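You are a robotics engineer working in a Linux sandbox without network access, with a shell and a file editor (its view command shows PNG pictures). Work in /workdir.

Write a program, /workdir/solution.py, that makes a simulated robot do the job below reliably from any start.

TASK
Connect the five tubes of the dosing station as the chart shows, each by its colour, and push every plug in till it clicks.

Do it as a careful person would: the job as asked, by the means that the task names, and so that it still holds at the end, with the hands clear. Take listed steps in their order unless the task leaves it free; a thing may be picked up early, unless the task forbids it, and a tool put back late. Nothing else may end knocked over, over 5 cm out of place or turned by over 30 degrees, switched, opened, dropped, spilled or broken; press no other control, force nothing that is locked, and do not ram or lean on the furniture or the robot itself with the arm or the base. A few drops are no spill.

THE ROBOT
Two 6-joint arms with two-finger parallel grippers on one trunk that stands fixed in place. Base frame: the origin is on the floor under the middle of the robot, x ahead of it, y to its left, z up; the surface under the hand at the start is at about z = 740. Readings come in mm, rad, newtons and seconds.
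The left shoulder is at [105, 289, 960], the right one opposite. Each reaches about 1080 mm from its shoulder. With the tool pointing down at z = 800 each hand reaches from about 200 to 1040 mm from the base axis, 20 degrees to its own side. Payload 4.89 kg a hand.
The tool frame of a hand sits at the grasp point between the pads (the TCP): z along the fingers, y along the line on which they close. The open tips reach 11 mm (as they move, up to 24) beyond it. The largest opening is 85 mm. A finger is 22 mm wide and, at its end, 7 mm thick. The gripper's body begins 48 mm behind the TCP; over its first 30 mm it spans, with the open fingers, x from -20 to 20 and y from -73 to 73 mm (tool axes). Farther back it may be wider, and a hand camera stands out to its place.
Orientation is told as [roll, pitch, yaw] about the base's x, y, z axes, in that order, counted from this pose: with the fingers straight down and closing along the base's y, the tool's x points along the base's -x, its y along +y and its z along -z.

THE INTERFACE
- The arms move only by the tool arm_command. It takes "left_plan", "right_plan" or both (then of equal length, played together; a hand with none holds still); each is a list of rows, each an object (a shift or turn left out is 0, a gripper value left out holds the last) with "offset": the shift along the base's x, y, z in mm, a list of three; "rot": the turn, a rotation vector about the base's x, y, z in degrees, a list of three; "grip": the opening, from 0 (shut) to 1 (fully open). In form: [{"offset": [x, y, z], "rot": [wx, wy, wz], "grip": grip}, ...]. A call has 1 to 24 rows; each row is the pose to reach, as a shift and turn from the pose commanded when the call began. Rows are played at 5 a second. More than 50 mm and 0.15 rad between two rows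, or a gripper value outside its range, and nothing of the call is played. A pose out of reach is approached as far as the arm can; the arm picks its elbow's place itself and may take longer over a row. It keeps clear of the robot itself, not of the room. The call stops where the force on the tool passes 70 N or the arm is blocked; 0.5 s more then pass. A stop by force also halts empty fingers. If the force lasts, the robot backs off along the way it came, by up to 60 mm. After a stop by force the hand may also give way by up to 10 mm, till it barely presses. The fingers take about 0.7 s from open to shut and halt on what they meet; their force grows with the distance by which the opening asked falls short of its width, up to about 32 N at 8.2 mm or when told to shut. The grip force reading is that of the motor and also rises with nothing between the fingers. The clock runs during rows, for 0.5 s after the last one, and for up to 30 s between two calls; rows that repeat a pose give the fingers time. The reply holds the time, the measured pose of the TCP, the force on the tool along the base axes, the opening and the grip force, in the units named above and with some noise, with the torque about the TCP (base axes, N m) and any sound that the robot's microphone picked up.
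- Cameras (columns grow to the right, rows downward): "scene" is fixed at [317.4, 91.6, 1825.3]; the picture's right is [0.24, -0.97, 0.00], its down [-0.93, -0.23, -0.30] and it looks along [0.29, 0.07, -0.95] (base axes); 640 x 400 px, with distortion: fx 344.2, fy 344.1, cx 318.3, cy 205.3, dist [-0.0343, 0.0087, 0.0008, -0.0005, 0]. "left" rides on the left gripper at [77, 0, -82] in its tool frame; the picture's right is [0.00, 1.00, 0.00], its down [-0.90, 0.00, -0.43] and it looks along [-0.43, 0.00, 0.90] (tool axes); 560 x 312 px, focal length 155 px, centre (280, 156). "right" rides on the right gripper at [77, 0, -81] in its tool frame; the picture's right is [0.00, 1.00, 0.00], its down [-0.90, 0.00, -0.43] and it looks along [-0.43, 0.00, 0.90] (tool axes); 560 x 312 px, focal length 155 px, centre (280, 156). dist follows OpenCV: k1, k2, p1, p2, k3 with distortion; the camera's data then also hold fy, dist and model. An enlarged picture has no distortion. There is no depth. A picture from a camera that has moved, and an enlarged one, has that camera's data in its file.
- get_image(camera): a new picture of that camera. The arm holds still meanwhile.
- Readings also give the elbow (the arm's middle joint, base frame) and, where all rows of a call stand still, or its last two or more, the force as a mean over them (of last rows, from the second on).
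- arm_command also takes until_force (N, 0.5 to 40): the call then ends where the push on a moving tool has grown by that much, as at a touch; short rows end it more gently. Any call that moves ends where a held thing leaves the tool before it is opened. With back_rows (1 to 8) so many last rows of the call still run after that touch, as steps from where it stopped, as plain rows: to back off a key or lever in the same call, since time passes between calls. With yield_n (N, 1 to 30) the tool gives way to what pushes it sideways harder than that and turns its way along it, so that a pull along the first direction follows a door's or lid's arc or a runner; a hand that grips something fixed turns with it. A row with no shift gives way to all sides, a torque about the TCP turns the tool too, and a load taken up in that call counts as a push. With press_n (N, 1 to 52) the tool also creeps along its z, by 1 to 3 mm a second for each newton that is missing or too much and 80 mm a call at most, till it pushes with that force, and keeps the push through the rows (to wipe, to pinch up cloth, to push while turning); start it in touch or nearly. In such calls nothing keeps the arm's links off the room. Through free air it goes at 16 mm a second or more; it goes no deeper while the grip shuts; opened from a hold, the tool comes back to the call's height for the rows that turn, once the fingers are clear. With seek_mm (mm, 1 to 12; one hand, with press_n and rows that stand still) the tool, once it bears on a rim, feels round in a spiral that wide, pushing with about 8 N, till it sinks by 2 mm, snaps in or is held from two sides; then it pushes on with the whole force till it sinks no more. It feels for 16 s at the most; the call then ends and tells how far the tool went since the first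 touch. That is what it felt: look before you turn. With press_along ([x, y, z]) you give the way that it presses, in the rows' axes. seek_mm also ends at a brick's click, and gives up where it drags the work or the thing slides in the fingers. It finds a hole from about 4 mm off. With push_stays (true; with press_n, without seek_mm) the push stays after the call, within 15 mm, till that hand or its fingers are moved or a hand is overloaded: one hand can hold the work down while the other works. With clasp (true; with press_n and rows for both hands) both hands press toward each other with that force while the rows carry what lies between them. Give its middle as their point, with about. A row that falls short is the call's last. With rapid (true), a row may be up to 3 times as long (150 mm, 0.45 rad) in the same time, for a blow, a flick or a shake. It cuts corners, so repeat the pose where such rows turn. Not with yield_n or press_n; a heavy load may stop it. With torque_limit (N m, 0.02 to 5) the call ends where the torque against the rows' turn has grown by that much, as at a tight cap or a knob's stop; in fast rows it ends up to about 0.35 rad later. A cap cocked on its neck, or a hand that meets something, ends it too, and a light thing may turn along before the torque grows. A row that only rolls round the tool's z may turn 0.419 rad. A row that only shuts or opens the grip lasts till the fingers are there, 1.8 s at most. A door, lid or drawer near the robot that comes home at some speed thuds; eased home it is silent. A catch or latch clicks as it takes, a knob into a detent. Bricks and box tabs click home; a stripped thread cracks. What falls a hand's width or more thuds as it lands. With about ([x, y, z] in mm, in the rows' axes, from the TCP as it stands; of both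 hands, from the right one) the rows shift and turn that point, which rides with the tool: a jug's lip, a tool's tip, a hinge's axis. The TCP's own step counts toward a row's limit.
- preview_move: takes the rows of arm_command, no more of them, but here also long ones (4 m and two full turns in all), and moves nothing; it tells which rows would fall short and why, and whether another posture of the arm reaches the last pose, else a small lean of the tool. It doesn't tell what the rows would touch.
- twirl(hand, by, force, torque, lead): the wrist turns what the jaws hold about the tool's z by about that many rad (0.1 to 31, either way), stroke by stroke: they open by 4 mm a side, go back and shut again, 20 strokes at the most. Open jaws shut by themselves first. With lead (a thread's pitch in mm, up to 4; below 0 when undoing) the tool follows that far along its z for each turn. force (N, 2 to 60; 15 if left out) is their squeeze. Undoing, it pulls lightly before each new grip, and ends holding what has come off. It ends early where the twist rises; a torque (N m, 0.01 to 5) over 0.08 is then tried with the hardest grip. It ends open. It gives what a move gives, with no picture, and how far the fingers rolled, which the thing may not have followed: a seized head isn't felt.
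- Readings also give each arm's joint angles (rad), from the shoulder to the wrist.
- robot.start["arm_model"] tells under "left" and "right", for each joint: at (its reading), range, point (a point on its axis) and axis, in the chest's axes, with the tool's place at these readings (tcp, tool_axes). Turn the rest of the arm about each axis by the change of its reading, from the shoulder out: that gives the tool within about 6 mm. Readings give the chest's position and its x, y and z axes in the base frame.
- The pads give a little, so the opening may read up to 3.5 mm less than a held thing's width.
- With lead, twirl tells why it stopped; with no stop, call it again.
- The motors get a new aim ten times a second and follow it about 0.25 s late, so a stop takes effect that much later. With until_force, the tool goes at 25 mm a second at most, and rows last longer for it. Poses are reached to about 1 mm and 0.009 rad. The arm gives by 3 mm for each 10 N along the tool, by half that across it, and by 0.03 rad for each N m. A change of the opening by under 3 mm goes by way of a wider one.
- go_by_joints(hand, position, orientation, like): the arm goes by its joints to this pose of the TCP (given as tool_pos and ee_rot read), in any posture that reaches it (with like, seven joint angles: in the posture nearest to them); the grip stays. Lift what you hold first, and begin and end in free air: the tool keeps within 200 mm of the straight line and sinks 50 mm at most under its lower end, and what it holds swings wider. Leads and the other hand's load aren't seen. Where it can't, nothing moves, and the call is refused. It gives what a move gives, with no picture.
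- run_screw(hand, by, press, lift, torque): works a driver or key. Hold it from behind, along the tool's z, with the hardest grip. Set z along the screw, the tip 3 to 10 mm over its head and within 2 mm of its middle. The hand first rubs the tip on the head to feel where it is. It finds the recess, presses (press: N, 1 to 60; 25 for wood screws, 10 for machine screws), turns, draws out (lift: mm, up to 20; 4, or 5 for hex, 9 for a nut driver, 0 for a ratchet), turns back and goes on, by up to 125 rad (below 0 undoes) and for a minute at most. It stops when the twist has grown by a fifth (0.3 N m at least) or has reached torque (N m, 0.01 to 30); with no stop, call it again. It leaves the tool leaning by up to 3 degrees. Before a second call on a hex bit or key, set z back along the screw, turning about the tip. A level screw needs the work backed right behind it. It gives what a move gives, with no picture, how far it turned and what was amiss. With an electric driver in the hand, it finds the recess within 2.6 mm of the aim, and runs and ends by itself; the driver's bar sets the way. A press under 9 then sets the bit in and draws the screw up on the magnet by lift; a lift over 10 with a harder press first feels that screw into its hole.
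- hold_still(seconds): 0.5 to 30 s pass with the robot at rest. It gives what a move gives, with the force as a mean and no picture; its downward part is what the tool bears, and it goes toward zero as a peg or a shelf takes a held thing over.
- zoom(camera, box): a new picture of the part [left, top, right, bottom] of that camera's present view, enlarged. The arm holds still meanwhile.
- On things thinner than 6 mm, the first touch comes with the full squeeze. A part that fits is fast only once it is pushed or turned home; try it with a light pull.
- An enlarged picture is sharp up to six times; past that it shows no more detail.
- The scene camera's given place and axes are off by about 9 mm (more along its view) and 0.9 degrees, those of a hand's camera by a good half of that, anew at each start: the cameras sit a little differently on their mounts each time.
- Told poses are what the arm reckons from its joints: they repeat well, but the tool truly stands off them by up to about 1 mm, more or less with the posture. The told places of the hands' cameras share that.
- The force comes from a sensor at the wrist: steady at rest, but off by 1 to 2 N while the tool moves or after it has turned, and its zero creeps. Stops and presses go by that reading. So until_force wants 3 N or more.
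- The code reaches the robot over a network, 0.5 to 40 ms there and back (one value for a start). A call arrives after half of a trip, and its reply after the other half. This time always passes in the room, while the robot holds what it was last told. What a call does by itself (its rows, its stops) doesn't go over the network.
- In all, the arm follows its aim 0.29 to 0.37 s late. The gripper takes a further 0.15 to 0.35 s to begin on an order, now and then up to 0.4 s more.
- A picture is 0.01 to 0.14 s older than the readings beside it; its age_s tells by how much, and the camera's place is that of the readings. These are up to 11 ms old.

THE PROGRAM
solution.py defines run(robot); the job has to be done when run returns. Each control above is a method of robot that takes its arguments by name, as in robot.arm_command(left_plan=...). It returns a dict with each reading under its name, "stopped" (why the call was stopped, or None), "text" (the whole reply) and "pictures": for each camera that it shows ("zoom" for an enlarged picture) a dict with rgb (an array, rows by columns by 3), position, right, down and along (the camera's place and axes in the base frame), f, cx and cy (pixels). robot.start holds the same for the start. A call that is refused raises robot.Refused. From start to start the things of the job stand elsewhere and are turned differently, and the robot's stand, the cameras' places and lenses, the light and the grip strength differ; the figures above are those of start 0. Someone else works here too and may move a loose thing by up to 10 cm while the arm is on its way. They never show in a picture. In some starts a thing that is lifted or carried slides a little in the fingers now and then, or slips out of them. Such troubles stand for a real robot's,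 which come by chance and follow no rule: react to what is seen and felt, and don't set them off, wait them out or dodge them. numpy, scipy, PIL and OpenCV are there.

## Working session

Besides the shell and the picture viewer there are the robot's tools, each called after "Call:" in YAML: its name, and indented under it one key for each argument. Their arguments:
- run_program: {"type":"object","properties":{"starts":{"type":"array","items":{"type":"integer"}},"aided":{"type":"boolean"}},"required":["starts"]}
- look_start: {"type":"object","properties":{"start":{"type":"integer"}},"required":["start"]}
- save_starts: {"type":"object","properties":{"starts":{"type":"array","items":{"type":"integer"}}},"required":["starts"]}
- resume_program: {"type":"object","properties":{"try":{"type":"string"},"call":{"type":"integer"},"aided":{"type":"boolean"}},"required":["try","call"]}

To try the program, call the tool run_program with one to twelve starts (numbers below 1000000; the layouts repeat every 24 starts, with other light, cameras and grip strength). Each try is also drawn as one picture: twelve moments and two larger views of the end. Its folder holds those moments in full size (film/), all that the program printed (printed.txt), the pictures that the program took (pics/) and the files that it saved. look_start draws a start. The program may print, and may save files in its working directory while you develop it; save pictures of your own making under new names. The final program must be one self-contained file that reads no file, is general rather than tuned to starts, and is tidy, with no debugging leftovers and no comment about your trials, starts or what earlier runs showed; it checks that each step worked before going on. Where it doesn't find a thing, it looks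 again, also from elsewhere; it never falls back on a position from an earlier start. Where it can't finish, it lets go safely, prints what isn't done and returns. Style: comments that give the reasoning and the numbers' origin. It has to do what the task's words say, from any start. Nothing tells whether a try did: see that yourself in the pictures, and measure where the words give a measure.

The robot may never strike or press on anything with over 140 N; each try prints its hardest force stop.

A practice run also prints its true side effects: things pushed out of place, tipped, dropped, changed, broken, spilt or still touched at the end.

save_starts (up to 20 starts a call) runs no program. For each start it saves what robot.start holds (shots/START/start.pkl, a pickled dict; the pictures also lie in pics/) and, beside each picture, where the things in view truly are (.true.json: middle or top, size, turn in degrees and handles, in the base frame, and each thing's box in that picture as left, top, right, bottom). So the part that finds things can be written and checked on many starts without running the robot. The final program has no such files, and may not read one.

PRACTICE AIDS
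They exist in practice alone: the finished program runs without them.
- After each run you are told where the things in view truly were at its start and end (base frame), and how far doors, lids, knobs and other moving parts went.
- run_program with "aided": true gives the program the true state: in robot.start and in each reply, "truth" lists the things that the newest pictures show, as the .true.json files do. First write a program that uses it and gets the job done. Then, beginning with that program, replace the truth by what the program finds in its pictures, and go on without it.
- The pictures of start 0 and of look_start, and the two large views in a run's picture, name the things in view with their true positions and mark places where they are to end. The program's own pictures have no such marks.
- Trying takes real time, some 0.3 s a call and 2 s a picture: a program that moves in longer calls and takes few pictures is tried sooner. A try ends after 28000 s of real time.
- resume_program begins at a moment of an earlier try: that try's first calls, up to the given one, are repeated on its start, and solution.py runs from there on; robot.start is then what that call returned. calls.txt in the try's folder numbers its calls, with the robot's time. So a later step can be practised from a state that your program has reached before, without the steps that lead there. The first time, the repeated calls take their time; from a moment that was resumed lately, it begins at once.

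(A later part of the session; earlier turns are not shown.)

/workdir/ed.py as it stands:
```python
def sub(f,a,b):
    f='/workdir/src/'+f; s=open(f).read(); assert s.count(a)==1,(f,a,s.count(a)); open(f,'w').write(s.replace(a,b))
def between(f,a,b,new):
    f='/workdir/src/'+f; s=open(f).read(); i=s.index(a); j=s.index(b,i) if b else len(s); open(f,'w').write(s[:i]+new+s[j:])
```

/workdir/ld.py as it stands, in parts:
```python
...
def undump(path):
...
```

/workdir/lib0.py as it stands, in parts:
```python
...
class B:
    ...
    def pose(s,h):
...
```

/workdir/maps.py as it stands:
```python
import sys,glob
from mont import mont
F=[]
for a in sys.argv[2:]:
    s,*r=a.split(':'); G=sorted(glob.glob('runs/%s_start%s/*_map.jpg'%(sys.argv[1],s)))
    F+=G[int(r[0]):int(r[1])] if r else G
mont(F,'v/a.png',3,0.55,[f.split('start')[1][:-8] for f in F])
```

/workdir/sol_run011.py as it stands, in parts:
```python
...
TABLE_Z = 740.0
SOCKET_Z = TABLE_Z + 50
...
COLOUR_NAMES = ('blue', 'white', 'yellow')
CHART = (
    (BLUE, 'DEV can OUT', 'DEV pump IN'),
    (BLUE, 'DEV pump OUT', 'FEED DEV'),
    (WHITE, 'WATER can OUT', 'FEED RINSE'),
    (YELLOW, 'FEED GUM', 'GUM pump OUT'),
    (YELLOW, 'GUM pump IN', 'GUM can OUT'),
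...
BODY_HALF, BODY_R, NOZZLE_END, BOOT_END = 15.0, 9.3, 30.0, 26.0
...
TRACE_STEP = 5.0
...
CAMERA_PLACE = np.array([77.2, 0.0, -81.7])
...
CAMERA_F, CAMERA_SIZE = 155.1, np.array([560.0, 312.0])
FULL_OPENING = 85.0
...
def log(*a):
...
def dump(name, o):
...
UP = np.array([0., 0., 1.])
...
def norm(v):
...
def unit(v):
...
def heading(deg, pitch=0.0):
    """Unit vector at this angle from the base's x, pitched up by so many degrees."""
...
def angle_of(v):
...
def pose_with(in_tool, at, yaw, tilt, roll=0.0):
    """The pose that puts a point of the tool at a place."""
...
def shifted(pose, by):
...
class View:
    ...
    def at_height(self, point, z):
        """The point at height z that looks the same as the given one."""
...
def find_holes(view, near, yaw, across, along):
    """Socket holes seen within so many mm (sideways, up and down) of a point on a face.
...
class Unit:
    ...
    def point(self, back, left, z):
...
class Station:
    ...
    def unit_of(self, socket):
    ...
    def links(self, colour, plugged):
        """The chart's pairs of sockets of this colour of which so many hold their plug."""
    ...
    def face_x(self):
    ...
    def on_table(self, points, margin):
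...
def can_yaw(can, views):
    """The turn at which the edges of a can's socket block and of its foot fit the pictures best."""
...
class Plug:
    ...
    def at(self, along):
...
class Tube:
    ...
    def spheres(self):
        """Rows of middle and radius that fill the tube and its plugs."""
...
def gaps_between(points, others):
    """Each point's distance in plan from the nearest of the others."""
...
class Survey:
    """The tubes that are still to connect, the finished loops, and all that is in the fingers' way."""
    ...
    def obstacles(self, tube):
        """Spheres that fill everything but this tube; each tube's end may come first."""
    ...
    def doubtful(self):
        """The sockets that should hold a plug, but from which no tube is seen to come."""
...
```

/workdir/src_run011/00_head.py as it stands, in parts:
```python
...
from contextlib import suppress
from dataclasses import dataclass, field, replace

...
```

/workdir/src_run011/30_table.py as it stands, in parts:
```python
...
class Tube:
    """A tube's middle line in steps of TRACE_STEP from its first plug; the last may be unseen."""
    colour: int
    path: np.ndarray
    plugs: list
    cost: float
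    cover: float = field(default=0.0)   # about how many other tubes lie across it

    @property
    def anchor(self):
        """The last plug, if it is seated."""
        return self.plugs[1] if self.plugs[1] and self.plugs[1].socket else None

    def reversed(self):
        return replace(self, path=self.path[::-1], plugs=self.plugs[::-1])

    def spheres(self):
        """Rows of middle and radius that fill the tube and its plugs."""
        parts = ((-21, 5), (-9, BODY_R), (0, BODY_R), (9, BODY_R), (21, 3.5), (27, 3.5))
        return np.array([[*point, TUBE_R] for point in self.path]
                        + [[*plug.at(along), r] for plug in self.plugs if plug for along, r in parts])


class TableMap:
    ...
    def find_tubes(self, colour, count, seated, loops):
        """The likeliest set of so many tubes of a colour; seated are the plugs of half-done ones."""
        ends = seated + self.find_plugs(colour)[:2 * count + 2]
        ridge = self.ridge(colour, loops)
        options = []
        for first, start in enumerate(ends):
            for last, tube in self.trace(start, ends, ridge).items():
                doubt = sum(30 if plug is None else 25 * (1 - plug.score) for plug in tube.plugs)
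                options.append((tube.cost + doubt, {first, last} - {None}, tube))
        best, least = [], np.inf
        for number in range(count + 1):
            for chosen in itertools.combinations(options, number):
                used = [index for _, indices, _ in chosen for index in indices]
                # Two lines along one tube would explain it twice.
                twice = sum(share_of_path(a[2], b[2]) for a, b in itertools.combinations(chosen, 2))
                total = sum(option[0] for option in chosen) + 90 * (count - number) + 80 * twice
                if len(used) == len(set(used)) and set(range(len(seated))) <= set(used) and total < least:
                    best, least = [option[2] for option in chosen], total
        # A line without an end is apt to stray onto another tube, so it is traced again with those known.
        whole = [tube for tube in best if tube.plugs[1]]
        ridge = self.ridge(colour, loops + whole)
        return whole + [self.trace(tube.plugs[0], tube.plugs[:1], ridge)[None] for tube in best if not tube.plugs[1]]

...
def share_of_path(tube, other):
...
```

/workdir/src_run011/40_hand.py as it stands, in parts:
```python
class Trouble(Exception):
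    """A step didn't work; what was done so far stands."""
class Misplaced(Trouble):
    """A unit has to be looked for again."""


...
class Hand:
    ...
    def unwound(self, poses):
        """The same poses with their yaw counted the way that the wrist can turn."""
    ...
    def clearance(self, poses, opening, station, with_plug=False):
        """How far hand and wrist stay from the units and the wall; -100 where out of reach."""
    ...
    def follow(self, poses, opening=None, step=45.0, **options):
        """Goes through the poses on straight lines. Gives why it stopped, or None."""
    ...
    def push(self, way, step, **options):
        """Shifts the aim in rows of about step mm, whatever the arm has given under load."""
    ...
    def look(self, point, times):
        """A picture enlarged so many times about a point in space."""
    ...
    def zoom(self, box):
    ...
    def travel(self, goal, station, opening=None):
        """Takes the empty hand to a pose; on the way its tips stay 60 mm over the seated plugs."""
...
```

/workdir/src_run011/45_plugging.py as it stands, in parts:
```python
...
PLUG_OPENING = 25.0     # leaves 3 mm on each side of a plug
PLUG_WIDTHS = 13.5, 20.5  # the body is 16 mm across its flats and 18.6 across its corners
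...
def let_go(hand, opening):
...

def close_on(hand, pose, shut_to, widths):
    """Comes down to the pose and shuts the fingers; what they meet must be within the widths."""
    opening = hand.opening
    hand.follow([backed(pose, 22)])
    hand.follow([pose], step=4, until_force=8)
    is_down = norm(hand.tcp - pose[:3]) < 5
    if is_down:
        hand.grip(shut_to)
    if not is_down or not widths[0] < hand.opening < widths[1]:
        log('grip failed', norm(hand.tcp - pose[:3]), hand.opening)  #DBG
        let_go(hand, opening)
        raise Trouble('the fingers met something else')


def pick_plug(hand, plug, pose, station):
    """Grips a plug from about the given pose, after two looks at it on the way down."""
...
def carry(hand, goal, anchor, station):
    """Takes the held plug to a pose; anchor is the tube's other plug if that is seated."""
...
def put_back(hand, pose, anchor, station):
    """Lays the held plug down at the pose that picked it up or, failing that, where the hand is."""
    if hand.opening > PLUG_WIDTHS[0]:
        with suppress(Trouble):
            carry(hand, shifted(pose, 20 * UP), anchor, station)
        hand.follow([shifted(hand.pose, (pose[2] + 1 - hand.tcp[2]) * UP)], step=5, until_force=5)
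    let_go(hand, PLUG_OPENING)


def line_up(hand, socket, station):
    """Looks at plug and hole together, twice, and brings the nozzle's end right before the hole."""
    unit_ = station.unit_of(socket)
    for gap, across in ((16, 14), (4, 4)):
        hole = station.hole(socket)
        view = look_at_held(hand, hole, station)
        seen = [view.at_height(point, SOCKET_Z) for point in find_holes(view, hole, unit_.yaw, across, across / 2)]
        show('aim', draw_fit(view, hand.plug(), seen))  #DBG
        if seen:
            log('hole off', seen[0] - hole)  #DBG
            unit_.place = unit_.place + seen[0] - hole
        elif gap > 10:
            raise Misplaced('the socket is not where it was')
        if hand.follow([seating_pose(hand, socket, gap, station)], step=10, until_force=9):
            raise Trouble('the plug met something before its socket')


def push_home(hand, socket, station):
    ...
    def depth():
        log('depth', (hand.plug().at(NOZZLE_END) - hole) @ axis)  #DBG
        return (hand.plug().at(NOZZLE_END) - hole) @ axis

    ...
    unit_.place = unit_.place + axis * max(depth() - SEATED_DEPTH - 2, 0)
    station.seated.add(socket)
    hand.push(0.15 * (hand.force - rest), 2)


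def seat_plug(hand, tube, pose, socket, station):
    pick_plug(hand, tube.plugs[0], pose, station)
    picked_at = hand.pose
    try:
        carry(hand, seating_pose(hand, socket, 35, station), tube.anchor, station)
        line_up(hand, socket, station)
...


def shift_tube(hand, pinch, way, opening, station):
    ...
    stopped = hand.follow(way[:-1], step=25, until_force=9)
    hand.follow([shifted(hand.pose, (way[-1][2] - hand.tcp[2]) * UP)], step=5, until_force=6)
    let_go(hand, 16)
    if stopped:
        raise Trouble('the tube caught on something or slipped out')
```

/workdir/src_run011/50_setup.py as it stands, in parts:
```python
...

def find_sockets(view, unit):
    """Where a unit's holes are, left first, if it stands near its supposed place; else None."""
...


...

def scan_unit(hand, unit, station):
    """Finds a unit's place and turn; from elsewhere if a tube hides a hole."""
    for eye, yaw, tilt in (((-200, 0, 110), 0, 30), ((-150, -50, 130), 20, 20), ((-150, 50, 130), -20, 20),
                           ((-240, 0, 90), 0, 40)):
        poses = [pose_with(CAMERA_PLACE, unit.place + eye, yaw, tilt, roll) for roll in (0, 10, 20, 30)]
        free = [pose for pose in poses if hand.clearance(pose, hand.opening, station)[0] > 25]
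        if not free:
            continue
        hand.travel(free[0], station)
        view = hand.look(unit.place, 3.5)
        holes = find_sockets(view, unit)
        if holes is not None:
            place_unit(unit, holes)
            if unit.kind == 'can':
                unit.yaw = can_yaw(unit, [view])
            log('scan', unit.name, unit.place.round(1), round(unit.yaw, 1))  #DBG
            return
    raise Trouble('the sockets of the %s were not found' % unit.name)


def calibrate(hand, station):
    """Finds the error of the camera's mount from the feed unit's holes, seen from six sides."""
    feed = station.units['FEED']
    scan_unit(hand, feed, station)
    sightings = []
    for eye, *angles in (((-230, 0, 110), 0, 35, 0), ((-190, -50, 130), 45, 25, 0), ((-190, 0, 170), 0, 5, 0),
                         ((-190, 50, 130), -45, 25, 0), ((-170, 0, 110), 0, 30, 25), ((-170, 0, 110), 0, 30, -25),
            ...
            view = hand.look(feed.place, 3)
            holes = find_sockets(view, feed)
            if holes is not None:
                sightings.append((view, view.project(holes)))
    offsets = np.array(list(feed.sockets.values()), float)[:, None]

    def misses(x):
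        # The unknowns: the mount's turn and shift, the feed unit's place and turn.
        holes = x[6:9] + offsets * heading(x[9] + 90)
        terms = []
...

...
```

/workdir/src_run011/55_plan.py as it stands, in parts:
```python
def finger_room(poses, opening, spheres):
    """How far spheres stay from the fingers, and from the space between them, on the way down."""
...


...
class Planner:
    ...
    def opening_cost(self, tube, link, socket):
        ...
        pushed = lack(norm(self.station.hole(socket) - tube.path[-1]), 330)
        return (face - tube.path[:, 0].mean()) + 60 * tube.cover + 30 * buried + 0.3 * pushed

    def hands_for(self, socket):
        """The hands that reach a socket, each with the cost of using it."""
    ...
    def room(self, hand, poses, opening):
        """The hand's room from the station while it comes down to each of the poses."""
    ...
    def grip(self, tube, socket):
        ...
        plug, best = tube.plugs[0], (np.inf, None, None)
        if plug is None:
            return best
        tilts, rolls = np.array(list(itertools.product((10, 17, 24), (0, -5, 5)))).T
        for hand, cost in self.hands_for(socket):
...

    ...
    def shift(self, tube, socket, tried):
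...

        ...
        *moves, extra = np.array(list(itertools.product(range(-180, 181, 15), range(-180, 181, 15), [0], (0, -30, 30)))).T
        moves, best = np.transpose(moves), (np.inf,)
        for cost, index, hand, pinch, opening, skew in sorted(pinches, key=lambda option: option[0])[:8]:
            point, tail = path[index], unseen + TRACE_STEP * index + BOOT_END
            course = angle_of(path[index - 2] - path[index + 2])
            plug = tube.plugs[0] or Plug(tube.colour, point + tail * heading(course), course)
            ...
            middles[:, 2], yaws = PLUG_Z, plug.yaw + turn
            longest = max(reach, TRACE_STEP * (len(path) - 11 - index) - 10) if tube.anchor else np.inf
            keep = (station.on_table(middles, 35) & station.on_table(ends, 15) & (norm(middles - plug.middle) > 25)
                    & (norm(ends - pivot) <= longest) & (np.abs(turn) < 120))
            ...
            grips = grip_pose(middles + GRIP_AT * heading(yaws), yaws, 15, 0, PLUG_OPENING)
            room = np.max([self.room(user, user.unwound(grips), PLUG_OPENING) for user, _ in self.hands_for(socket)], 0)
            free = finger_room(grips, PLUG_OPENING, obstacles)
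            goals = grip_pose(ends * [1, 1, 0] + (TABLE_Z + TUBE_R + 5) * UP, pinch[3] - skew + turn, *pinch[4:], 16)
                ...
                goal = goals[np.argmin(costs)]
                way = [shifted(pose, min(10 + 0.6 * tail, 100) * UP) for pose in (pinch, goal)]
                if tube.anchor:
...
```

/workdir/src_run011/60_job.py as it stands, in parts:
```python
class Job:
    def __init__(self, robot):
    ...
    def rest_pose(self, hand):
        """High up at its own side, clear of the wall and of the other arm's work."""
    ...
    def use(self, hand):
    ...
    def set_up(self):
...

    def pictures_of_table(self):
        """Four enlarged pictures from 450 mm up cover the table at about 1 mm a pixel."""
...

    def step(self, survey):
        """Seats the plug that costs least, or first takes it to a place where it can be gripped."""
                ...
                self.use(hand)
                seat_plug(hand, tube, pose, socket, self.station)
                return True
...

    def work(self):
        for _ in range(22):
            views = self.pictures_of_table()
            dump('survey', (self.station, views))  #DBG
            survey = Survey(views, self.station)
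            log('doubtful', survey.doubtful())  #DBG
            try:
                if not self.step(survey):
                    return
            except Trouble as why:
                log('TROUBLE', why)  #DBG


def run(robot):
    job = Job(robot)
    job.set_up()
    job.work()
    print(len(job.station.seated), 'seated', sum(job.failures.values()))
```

View /workdir/v/a.png

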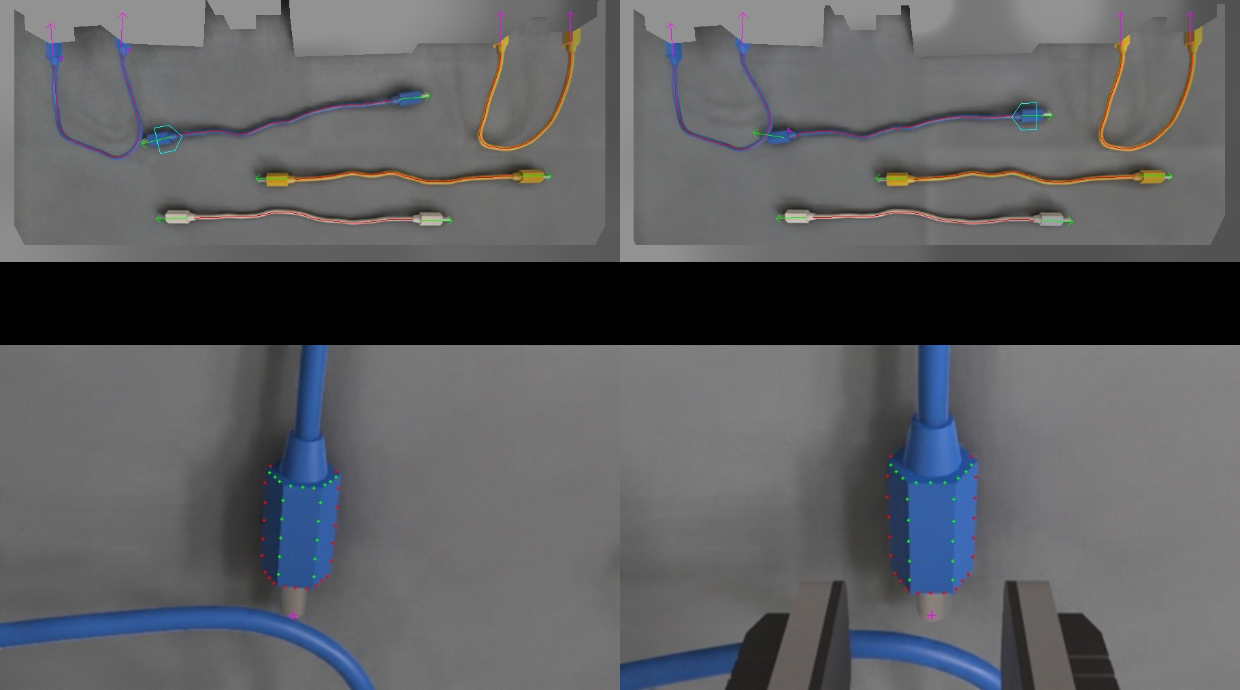

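```bash
cd /workdir && python - <<'E'
from ed import *
# pairing margin
sub('30_table.py','''    cover: float = field(default=0.0)   # about how many other tubes lie across it
''','''    cover: float = 0.0      # about how many other tubes lie across it
    lead: float = np.inf    # how much less it costs than giving its first plug another partner
''')
sub('00_head.py','dataclass, field, replace','dataclass, replace')
between('30_table.py','        best, least = [], np.inf\n','        # A line without an end','''        sets = []
        for number in range(count + 1):
            for chosen in itertools.combinations(options, number):
                used = [index for _, indices, _ in chosen for index in indices]
                if len(used) == len(set(used)) and set(range(len(seated))) <= set(used):
                    # Two lines along one tube would explain it twice.
                    twice = sum(share_of_path(a[2], b[2]) for a, b in itertools.combinations(chosen, 2))
                    total = sum(option[0] for option in chosen) + 90 * (count - number) + 80 * twice
                    sets.append((total, [option[2] for option in chosen]))
        least, best = min(sets, key=lambda pair: pair[0])
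        for tube in best:
            tube.lead = min((total - least for total, tubes in sets
                             if all(set(other.plugs) != set(tube.plugs) for other in tubes)), default=np.inf)
''')
E
cat > t_lead.py <<'E'
from ld import *
import sys
for d in sorted(glob.glob('runs/%s_start*'%sys.argv[1])):
    out=[]
    for f in sorted(glob.glob(d+'/*survey.pkl')):
        st,V=undump(f)
        if not any(st.links(c,1) and (len(st.links(c,1))+len(st.links(c,0)))>1 for c in COLOURS): continue
        S=Survey(V,st)
        out+=['%s:%.0f%s'%(f[-15:-11],t.lead,'' if t.plugs[1] else 'N') for t in S.tubes if t.plugs[0].socket]
    print(d[5:],*out,flush=True)
E
timeout 570 python t_lead.py 011
```

```text
011_start0 d007:30 d019:29
011_start10 d007:22 d009:29 d011:29 d023:28
011_start11 d007:30 d019:33
011_start12 d009:28 d023:29
011_start13 d007:24 d009:29 d021:28
011_start18 d007:30 d021:29
011_start19 d007:28 d019:31
011_start2 d007:30 d019:30 d021:30 d023:30
011_start22 d007:29 d009:28 d011:42 d013:50 d015:57 d017:51 d029:30
011_start5 d007:28 d019:30
```

```bash
cd /workdir && python - <<'E'
from ed import *
between('50_setup.py','def find_sockets','def scan_unit','''def find_sockets(view, unit, offsets):
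    """Where a unit's holes at these offsets are, if it stands near its supposed place; else None."""
    for forward in (0, 20, -20, 40, -40, 60, 80, 100):
        middle = unit.point(-forward, offsets.mean(), SOCKET_Z)
        seen = find_holes(view, middle, unit.yaw, np.ptp(offsets) / 2 + 35, 9)
        # All holes are at one height, which tells how far off each is.
        holes = sorted((view.at_height(hole, SOCKET_Z) for hole in seen), key=lambda hole: -hole[1])
        rows = [row for row in map(np.array, itertools.combinations(holes, len(offsets)))
                if np.all(np.abs(norm(np.diff(row, axis=0)) + np.diff(offsets)) < 9)]
        if rows:
            return min(rows, key=lambda row: norm(row.mean(0) - middle))
    return None


def views_of(hand, point, station):
    """Pictures of a point on the sockets' face from one side after the other, as a tube may hide it."""
    for eye, yaw, tilt in (((-200, 0, 110), 0, 30), ((-150, -50, 130), 20, 20), ((-150, 50, 130), -20, 20),
                           ((-240, 0, 90), 0, 40)):
        poses = pose_with(CAMERA_PLACE, point + eye, yaw, tilt, np.array([0, 10, 20, 30]))
        free = poses[hand.clearance(poses, FULL_OPENING, station) > 25]
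        if len(free):
            hand.travel(free[0], station, FULL_OPENING)
            yield hand.look(point, 3.5)


''')
between('50_setup.py','def scan_unit','def calibrate','''def scan_unit(hand, unit, station):
    """Finds a unit's place and turn by its free sockets."""
    offsets = np.array([left for port, left in unit.sockets.items() if f'{unit.name} {port}' not in station.seated])
    for view in views_of(hand, unit.place, station):
        holes = find_sockets(view, unit, offsets)
        if holes is not None:
            if len(holes) > 1:
                unit.yaw = angle_of(holes[0] - holes[-1]) - 90
            unit.place = holes.mean(0) - offsets.mean() * heading(unit.yaw + 90)
            if unit.kind == 'can':
                unit.yaw = can_yaw(unit, [view])
            log('scan', unit.name, unit.place.round(1), round(unit.yaw, 1))  #DBG
            return
    raise Trouble(f'the sockets of the {unit.name} were not found')


def is_empty(hand, socket, station):
    """Whether the hole of a socket is to be seen."""
    hole, yaw = station.hole(socket), station.unit_of(socket).yaw
    return any(find_holes(view, hole, yaw, 8, 5) for view in itertools.islice(views_of(hand, hole, station), 2))


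''')
sub('50_setup.py','''    sightings = []
''','''    offsets, sightings = np.array(list(feed.sockets.values())), []
''')
sub('50_setup.py','holes = find_sockets(view, feed)','holes = find_sockets(view, feed, offsets)')
sub('50_setup.py','''    offsets = np.array(list(feed.sockets.values()), float)[:, None]
''','')
sub('50_setup.py','holes = x[6:9] + offsets * heading(x[9] + 90)','holes = x[6:9] + np.outer(offsets, heading(x[9] + 90))')

sub('45_plugging.py','''    if hand.opening > PLUG_WIDTHS[0]:
        with suppress(Trouble):
            carry(hand, shifted(pose, 20 * UP), anchor, station)
        hand.follow([shifted(hand.pose, (pose[2] + 1 - hand.tcp[2]) * UP)], step=5, until_force=5)
    let_go(hand, PLUG_OPENING)
''','''    if hand.opening > PLUG_WIDTHS[0]:
        with suppress(Trouble):
            carry(hand, shifted(pose, 20 * UP), anchor, station)
    set_down(hand, pose[2] + 1, PLUG_OPENING)
''')
sub('45_plugging.py','''def close_on(''','''def set_down(hand, z, opening):
    """Lowers what the fingers still hold till the TCP is at this height or it touches, and lets go."""
    if hand.opening > 2:
        with suppress(Trouble):
            hand.follow([shifted(hand.pose, (z - hand.tcp[2]) * UP)], step=5, until_force=6)
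    let_go(hand, opening)


def close_on(''')
sub('45_plugging.py','''    hand.follow([shifted(hand.pose, (way[-1][2] - hand.tcp[2]) * UP)], step=5, until_force=6)
    let_go(hand, 16)
''','''    set_down(hand, way[-1][2], 16)
''')
sub('45_plugging.py',"raise Misplaced('the socket is not where it was')","raise Misplaced(unit_)")
sub('45_plugging.py','''def seat_plug(hand, tube, pose, socket, station):
    pick_plug(hand, tube.plugs[0], pose, station)
    picked_at = hand.pose
    try:
''','''def draw_out(hand, obstacles, station):
    """Draws the nozzle from under any tube that it would hook on its way up."""
    plug = hand.plug()
    back = shifted(hand.pose, 8 * UP - 30 * heading(plug.yaw))
    if (gaps_between(obstacles, np.array([plug.at(BODY_HALF + 4), plug.at(NOZZLE_END)])).min(initial=99) < 16
            and hand.clearance(back, hand.opening, station)[0] > 3):
        hand.follow([back], step=10, until_force=9)


def seat_plug(hand, tube, pose, socket, obstacles, station):
    """Takes a tube's first plug from the table into a socket; on any trouble it is laid down again."""
    pick_plug(hand, tube.plugs[0], pose, station)
    picked_at = hand.pose
    try:
        draw_out(hand, obstacles, station)
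''')
sub('45_plugging.py','''    station.seated.add(socket)
    hand.push(0.15 * (hand.force - rest), 2)
''','''    station.seated.add(socket)
    hand.push(0.15 * (hand.force - rest), 2)
    log('residual', hand.plug().at(BODY_HALF + 4) - hole, 'aside', aside)  #DBG
''')
sub('45_plugging.py',"        log('depth', (hand.plug().at(NOZZLE_END) - hole) @ axis)  #DBG\n","")
sub('40_hand.py','"""A unit has to be looked for again."""','"""The unit that comes with this has to be looked for again."""')

p='55_plan.py'
sub(p,'''        return (face - tube.path[:, 0].mean()) + 60 * tube.cover + 30 * buried + 0.3 * pushed
''','''        # One that hangs over the table's edge may slide off at a touch; a seated plug secures it.
        hangs = not self.station.on_table(tube.spheres(), 4).all()
        return (face - tube.path[:, 0].mean()) + 60 * tube.cover + 30 * buried + 0.3 * pushed - 500 * hangs
''')
sub(p,'''        if plug is None:
            return best
''','''        # A latched plug can't be taken back, so it must be sure that this one is the anchor's partner.
        if plug is None or (tube.anchor and tube.lead < SURE_LEAD):
            return best
''')
sub(p,"def finger_room(","SURE_LEAD = 8.0     # as much as a line costs that strays from its tube for 20 mm\n\n\ndef finger_room(")
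sub(p,"longest = max(reach, TRACE_STEP * (len(path) - 11 - index) - 10) if tube.anchor else np.inf","longest = max(reach, TRACE_STEP * (len(path) - 11 - index) - 25) if tube.anchor else np.inf")
sub(p,"(norm(middles - plug.middle) > 25)","(norm(middles - plug.middle) > least)")
sub(p,"        moves, best = np.transpose(moves), (np.inf,)\n","""        moves, best = np.transpose(moves), (np.inf,)
        # Two tubes that can't be told apart must be parted widely.
        least = 80 if tube.anchor and tube.lead < SURE_LEAD else 25
""")
sub(p,"min(10 + 0.6 * tail, 100) * UP","min(10 + 0.6 * tail, 65 if tube.anchor else 100) * UP")
sub(p,"room = np.max([self.room(user, user.unwound(grips), PLUG_OPENING) for user, _ in self.hands_for(socket)], 0)",
 "room = np.max([self.room(user, user.unwound(grips), PLUG_OPENING) for user, _ in self.hands_for(socket)],\n                          0, initial=-100)")

j='60_job.py'
between(j,'    def pictures_of_table','    def step','''    def pictures_of_table(self, aside=(0, 0, 0)):
        """Four enlarged pictures from 450 mm up cover the table at about 1 mm a pixel."""
        hand, station = self.active, self.station
        eye = np.add([station.face_x() - 220, (station.left + station.right) / 2, TABLE_Z + 450], aside)
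        hand.travel(pose_with(CAMERA_PLACE, eye, 0, 0), station)
        width, height = CAMERA_SIZE / 3
        return [hand.zoom([x, y, x + width, y + height]) for y in (5, 100) for x in (285 - width, 275)]

    def nearer_hand(self, point):
        self.use(self.left if point[1] > -30 else self.right)
        return self.active

    def plugs_hold(self, survey):
        """Looks closely at each socket whose tube wasn't seen; one that is empty has to be done again."""
        station = self.station
        empty = {socket for socket in survey.doubtful()
                 if is_empty(self.nearer_hand(station.hole(socket)), socket, station)}
        station.seated -= empty
        return not empty

''')
sub(j,'seat_plug(hand, tube, pose, socket, self.station)','seat_plug(hand, tube, pose, socket, survey.obstacles(tube), self.station)')
between(j,'    def work(self)',None,'''    def work(self):
        """Surveys and takes a step till a survey shows all done, or none from four places shows a step."""
        places = [(0, 0, 0), (-35, 60, 0), (35, -60, 0), (0, 0, 40)]
        in_vain, misplaced = 0, []
        for _ in range(MOST_STEPS):
            try:
                while misplaced:
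                    unit_ = misplaced.pop()
                    scan_unit(self.nearer_hand(unit_.place), unit_, self.station)
                views = self.pictures_of_table(places[in_vain])
                dump('survey', (self.station, views))  #DBG
                survey = Survey(views, self.station)
                log('doubtful', survey.doubtful(), 'loops', [round(loop.cost) for loop in survey.loops])  #DBG
                if self.plugs_hold(survey):
                    in_vain = 0 if self.step(survey) else in_vain + 1
                    if in_vain == len(places) or (in_vain and not self.undone()):
                        return
            except Misplaced as trouble:
                log('TROUBLE misplaced')  #DBG
                misplaced += trouble.args
            except Trouble as trouble:
                log('TROUBLE', trouble)  #DBG
                print('Trying again:', trouble)

    def undone(self):
        seated = self.station.seated if self.station else set()
        return [f'the {COLOUR_NAMES[colour]} tube from {left} to {right}' for colour, left, right in CHART
                if not seated.issuperset((left, right))]


def run(robot):
    job = Job(robot)
    try:
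        job.set_up()
        job.work()
        job.active.travel(job.rest_pose(job.active), job.station)
    except Trouble as trouble:
        print('Stopped:', trouble)
    print('Not connected: ' + '; '.join(job.undone()) if job.undone() else 'All five tubes are connected.')
''')
sub(j,'class Job:','MOST_STEPS = 45     # ten plugs, and several tries for each\n\n\nclass Job:')
E
sed -i "s/print('Trying again:', trouble)/pass  #DBG/" src/60_job.py
python build.py && timeout 300 python t_plan.py runs/008_start{11,19}/d001_survey.pkl runs/011_start22/d007_survey.pkl
```

```text
1624 lines
008_start11/d001, -226+0l, -168 S131(2s), 328+0l, 346 S54(5s), 367+0l, 358+0l, 247 S97(3s), 211+6l, 180 S68(4s), 132+10r
008_start19/d001, 282+0l, 326+0l, 147 S73(3s), 163 S103(4s), 322 S87(3s), 331 S50(3s), 232 S111(3s), 211+6l, 188+10r, 130+10r
011_start22/d007, 203+0l, 242 S96(3s), 183 S62(3s), 179+0l, 340+0l, 349 S195(3s), -400 S158(1s), 206 S75(4s), 191+1l
```

```bash
cd /workdir && python - <<'E'
from ed import *
sub('55_plan.py',"on_table(tube.spheres(), 4).all()","on_table(tube.spheres(), 4 if all(tube.plugs) else 45).all()")
E
python build.py
```

```text
1624 lines
```

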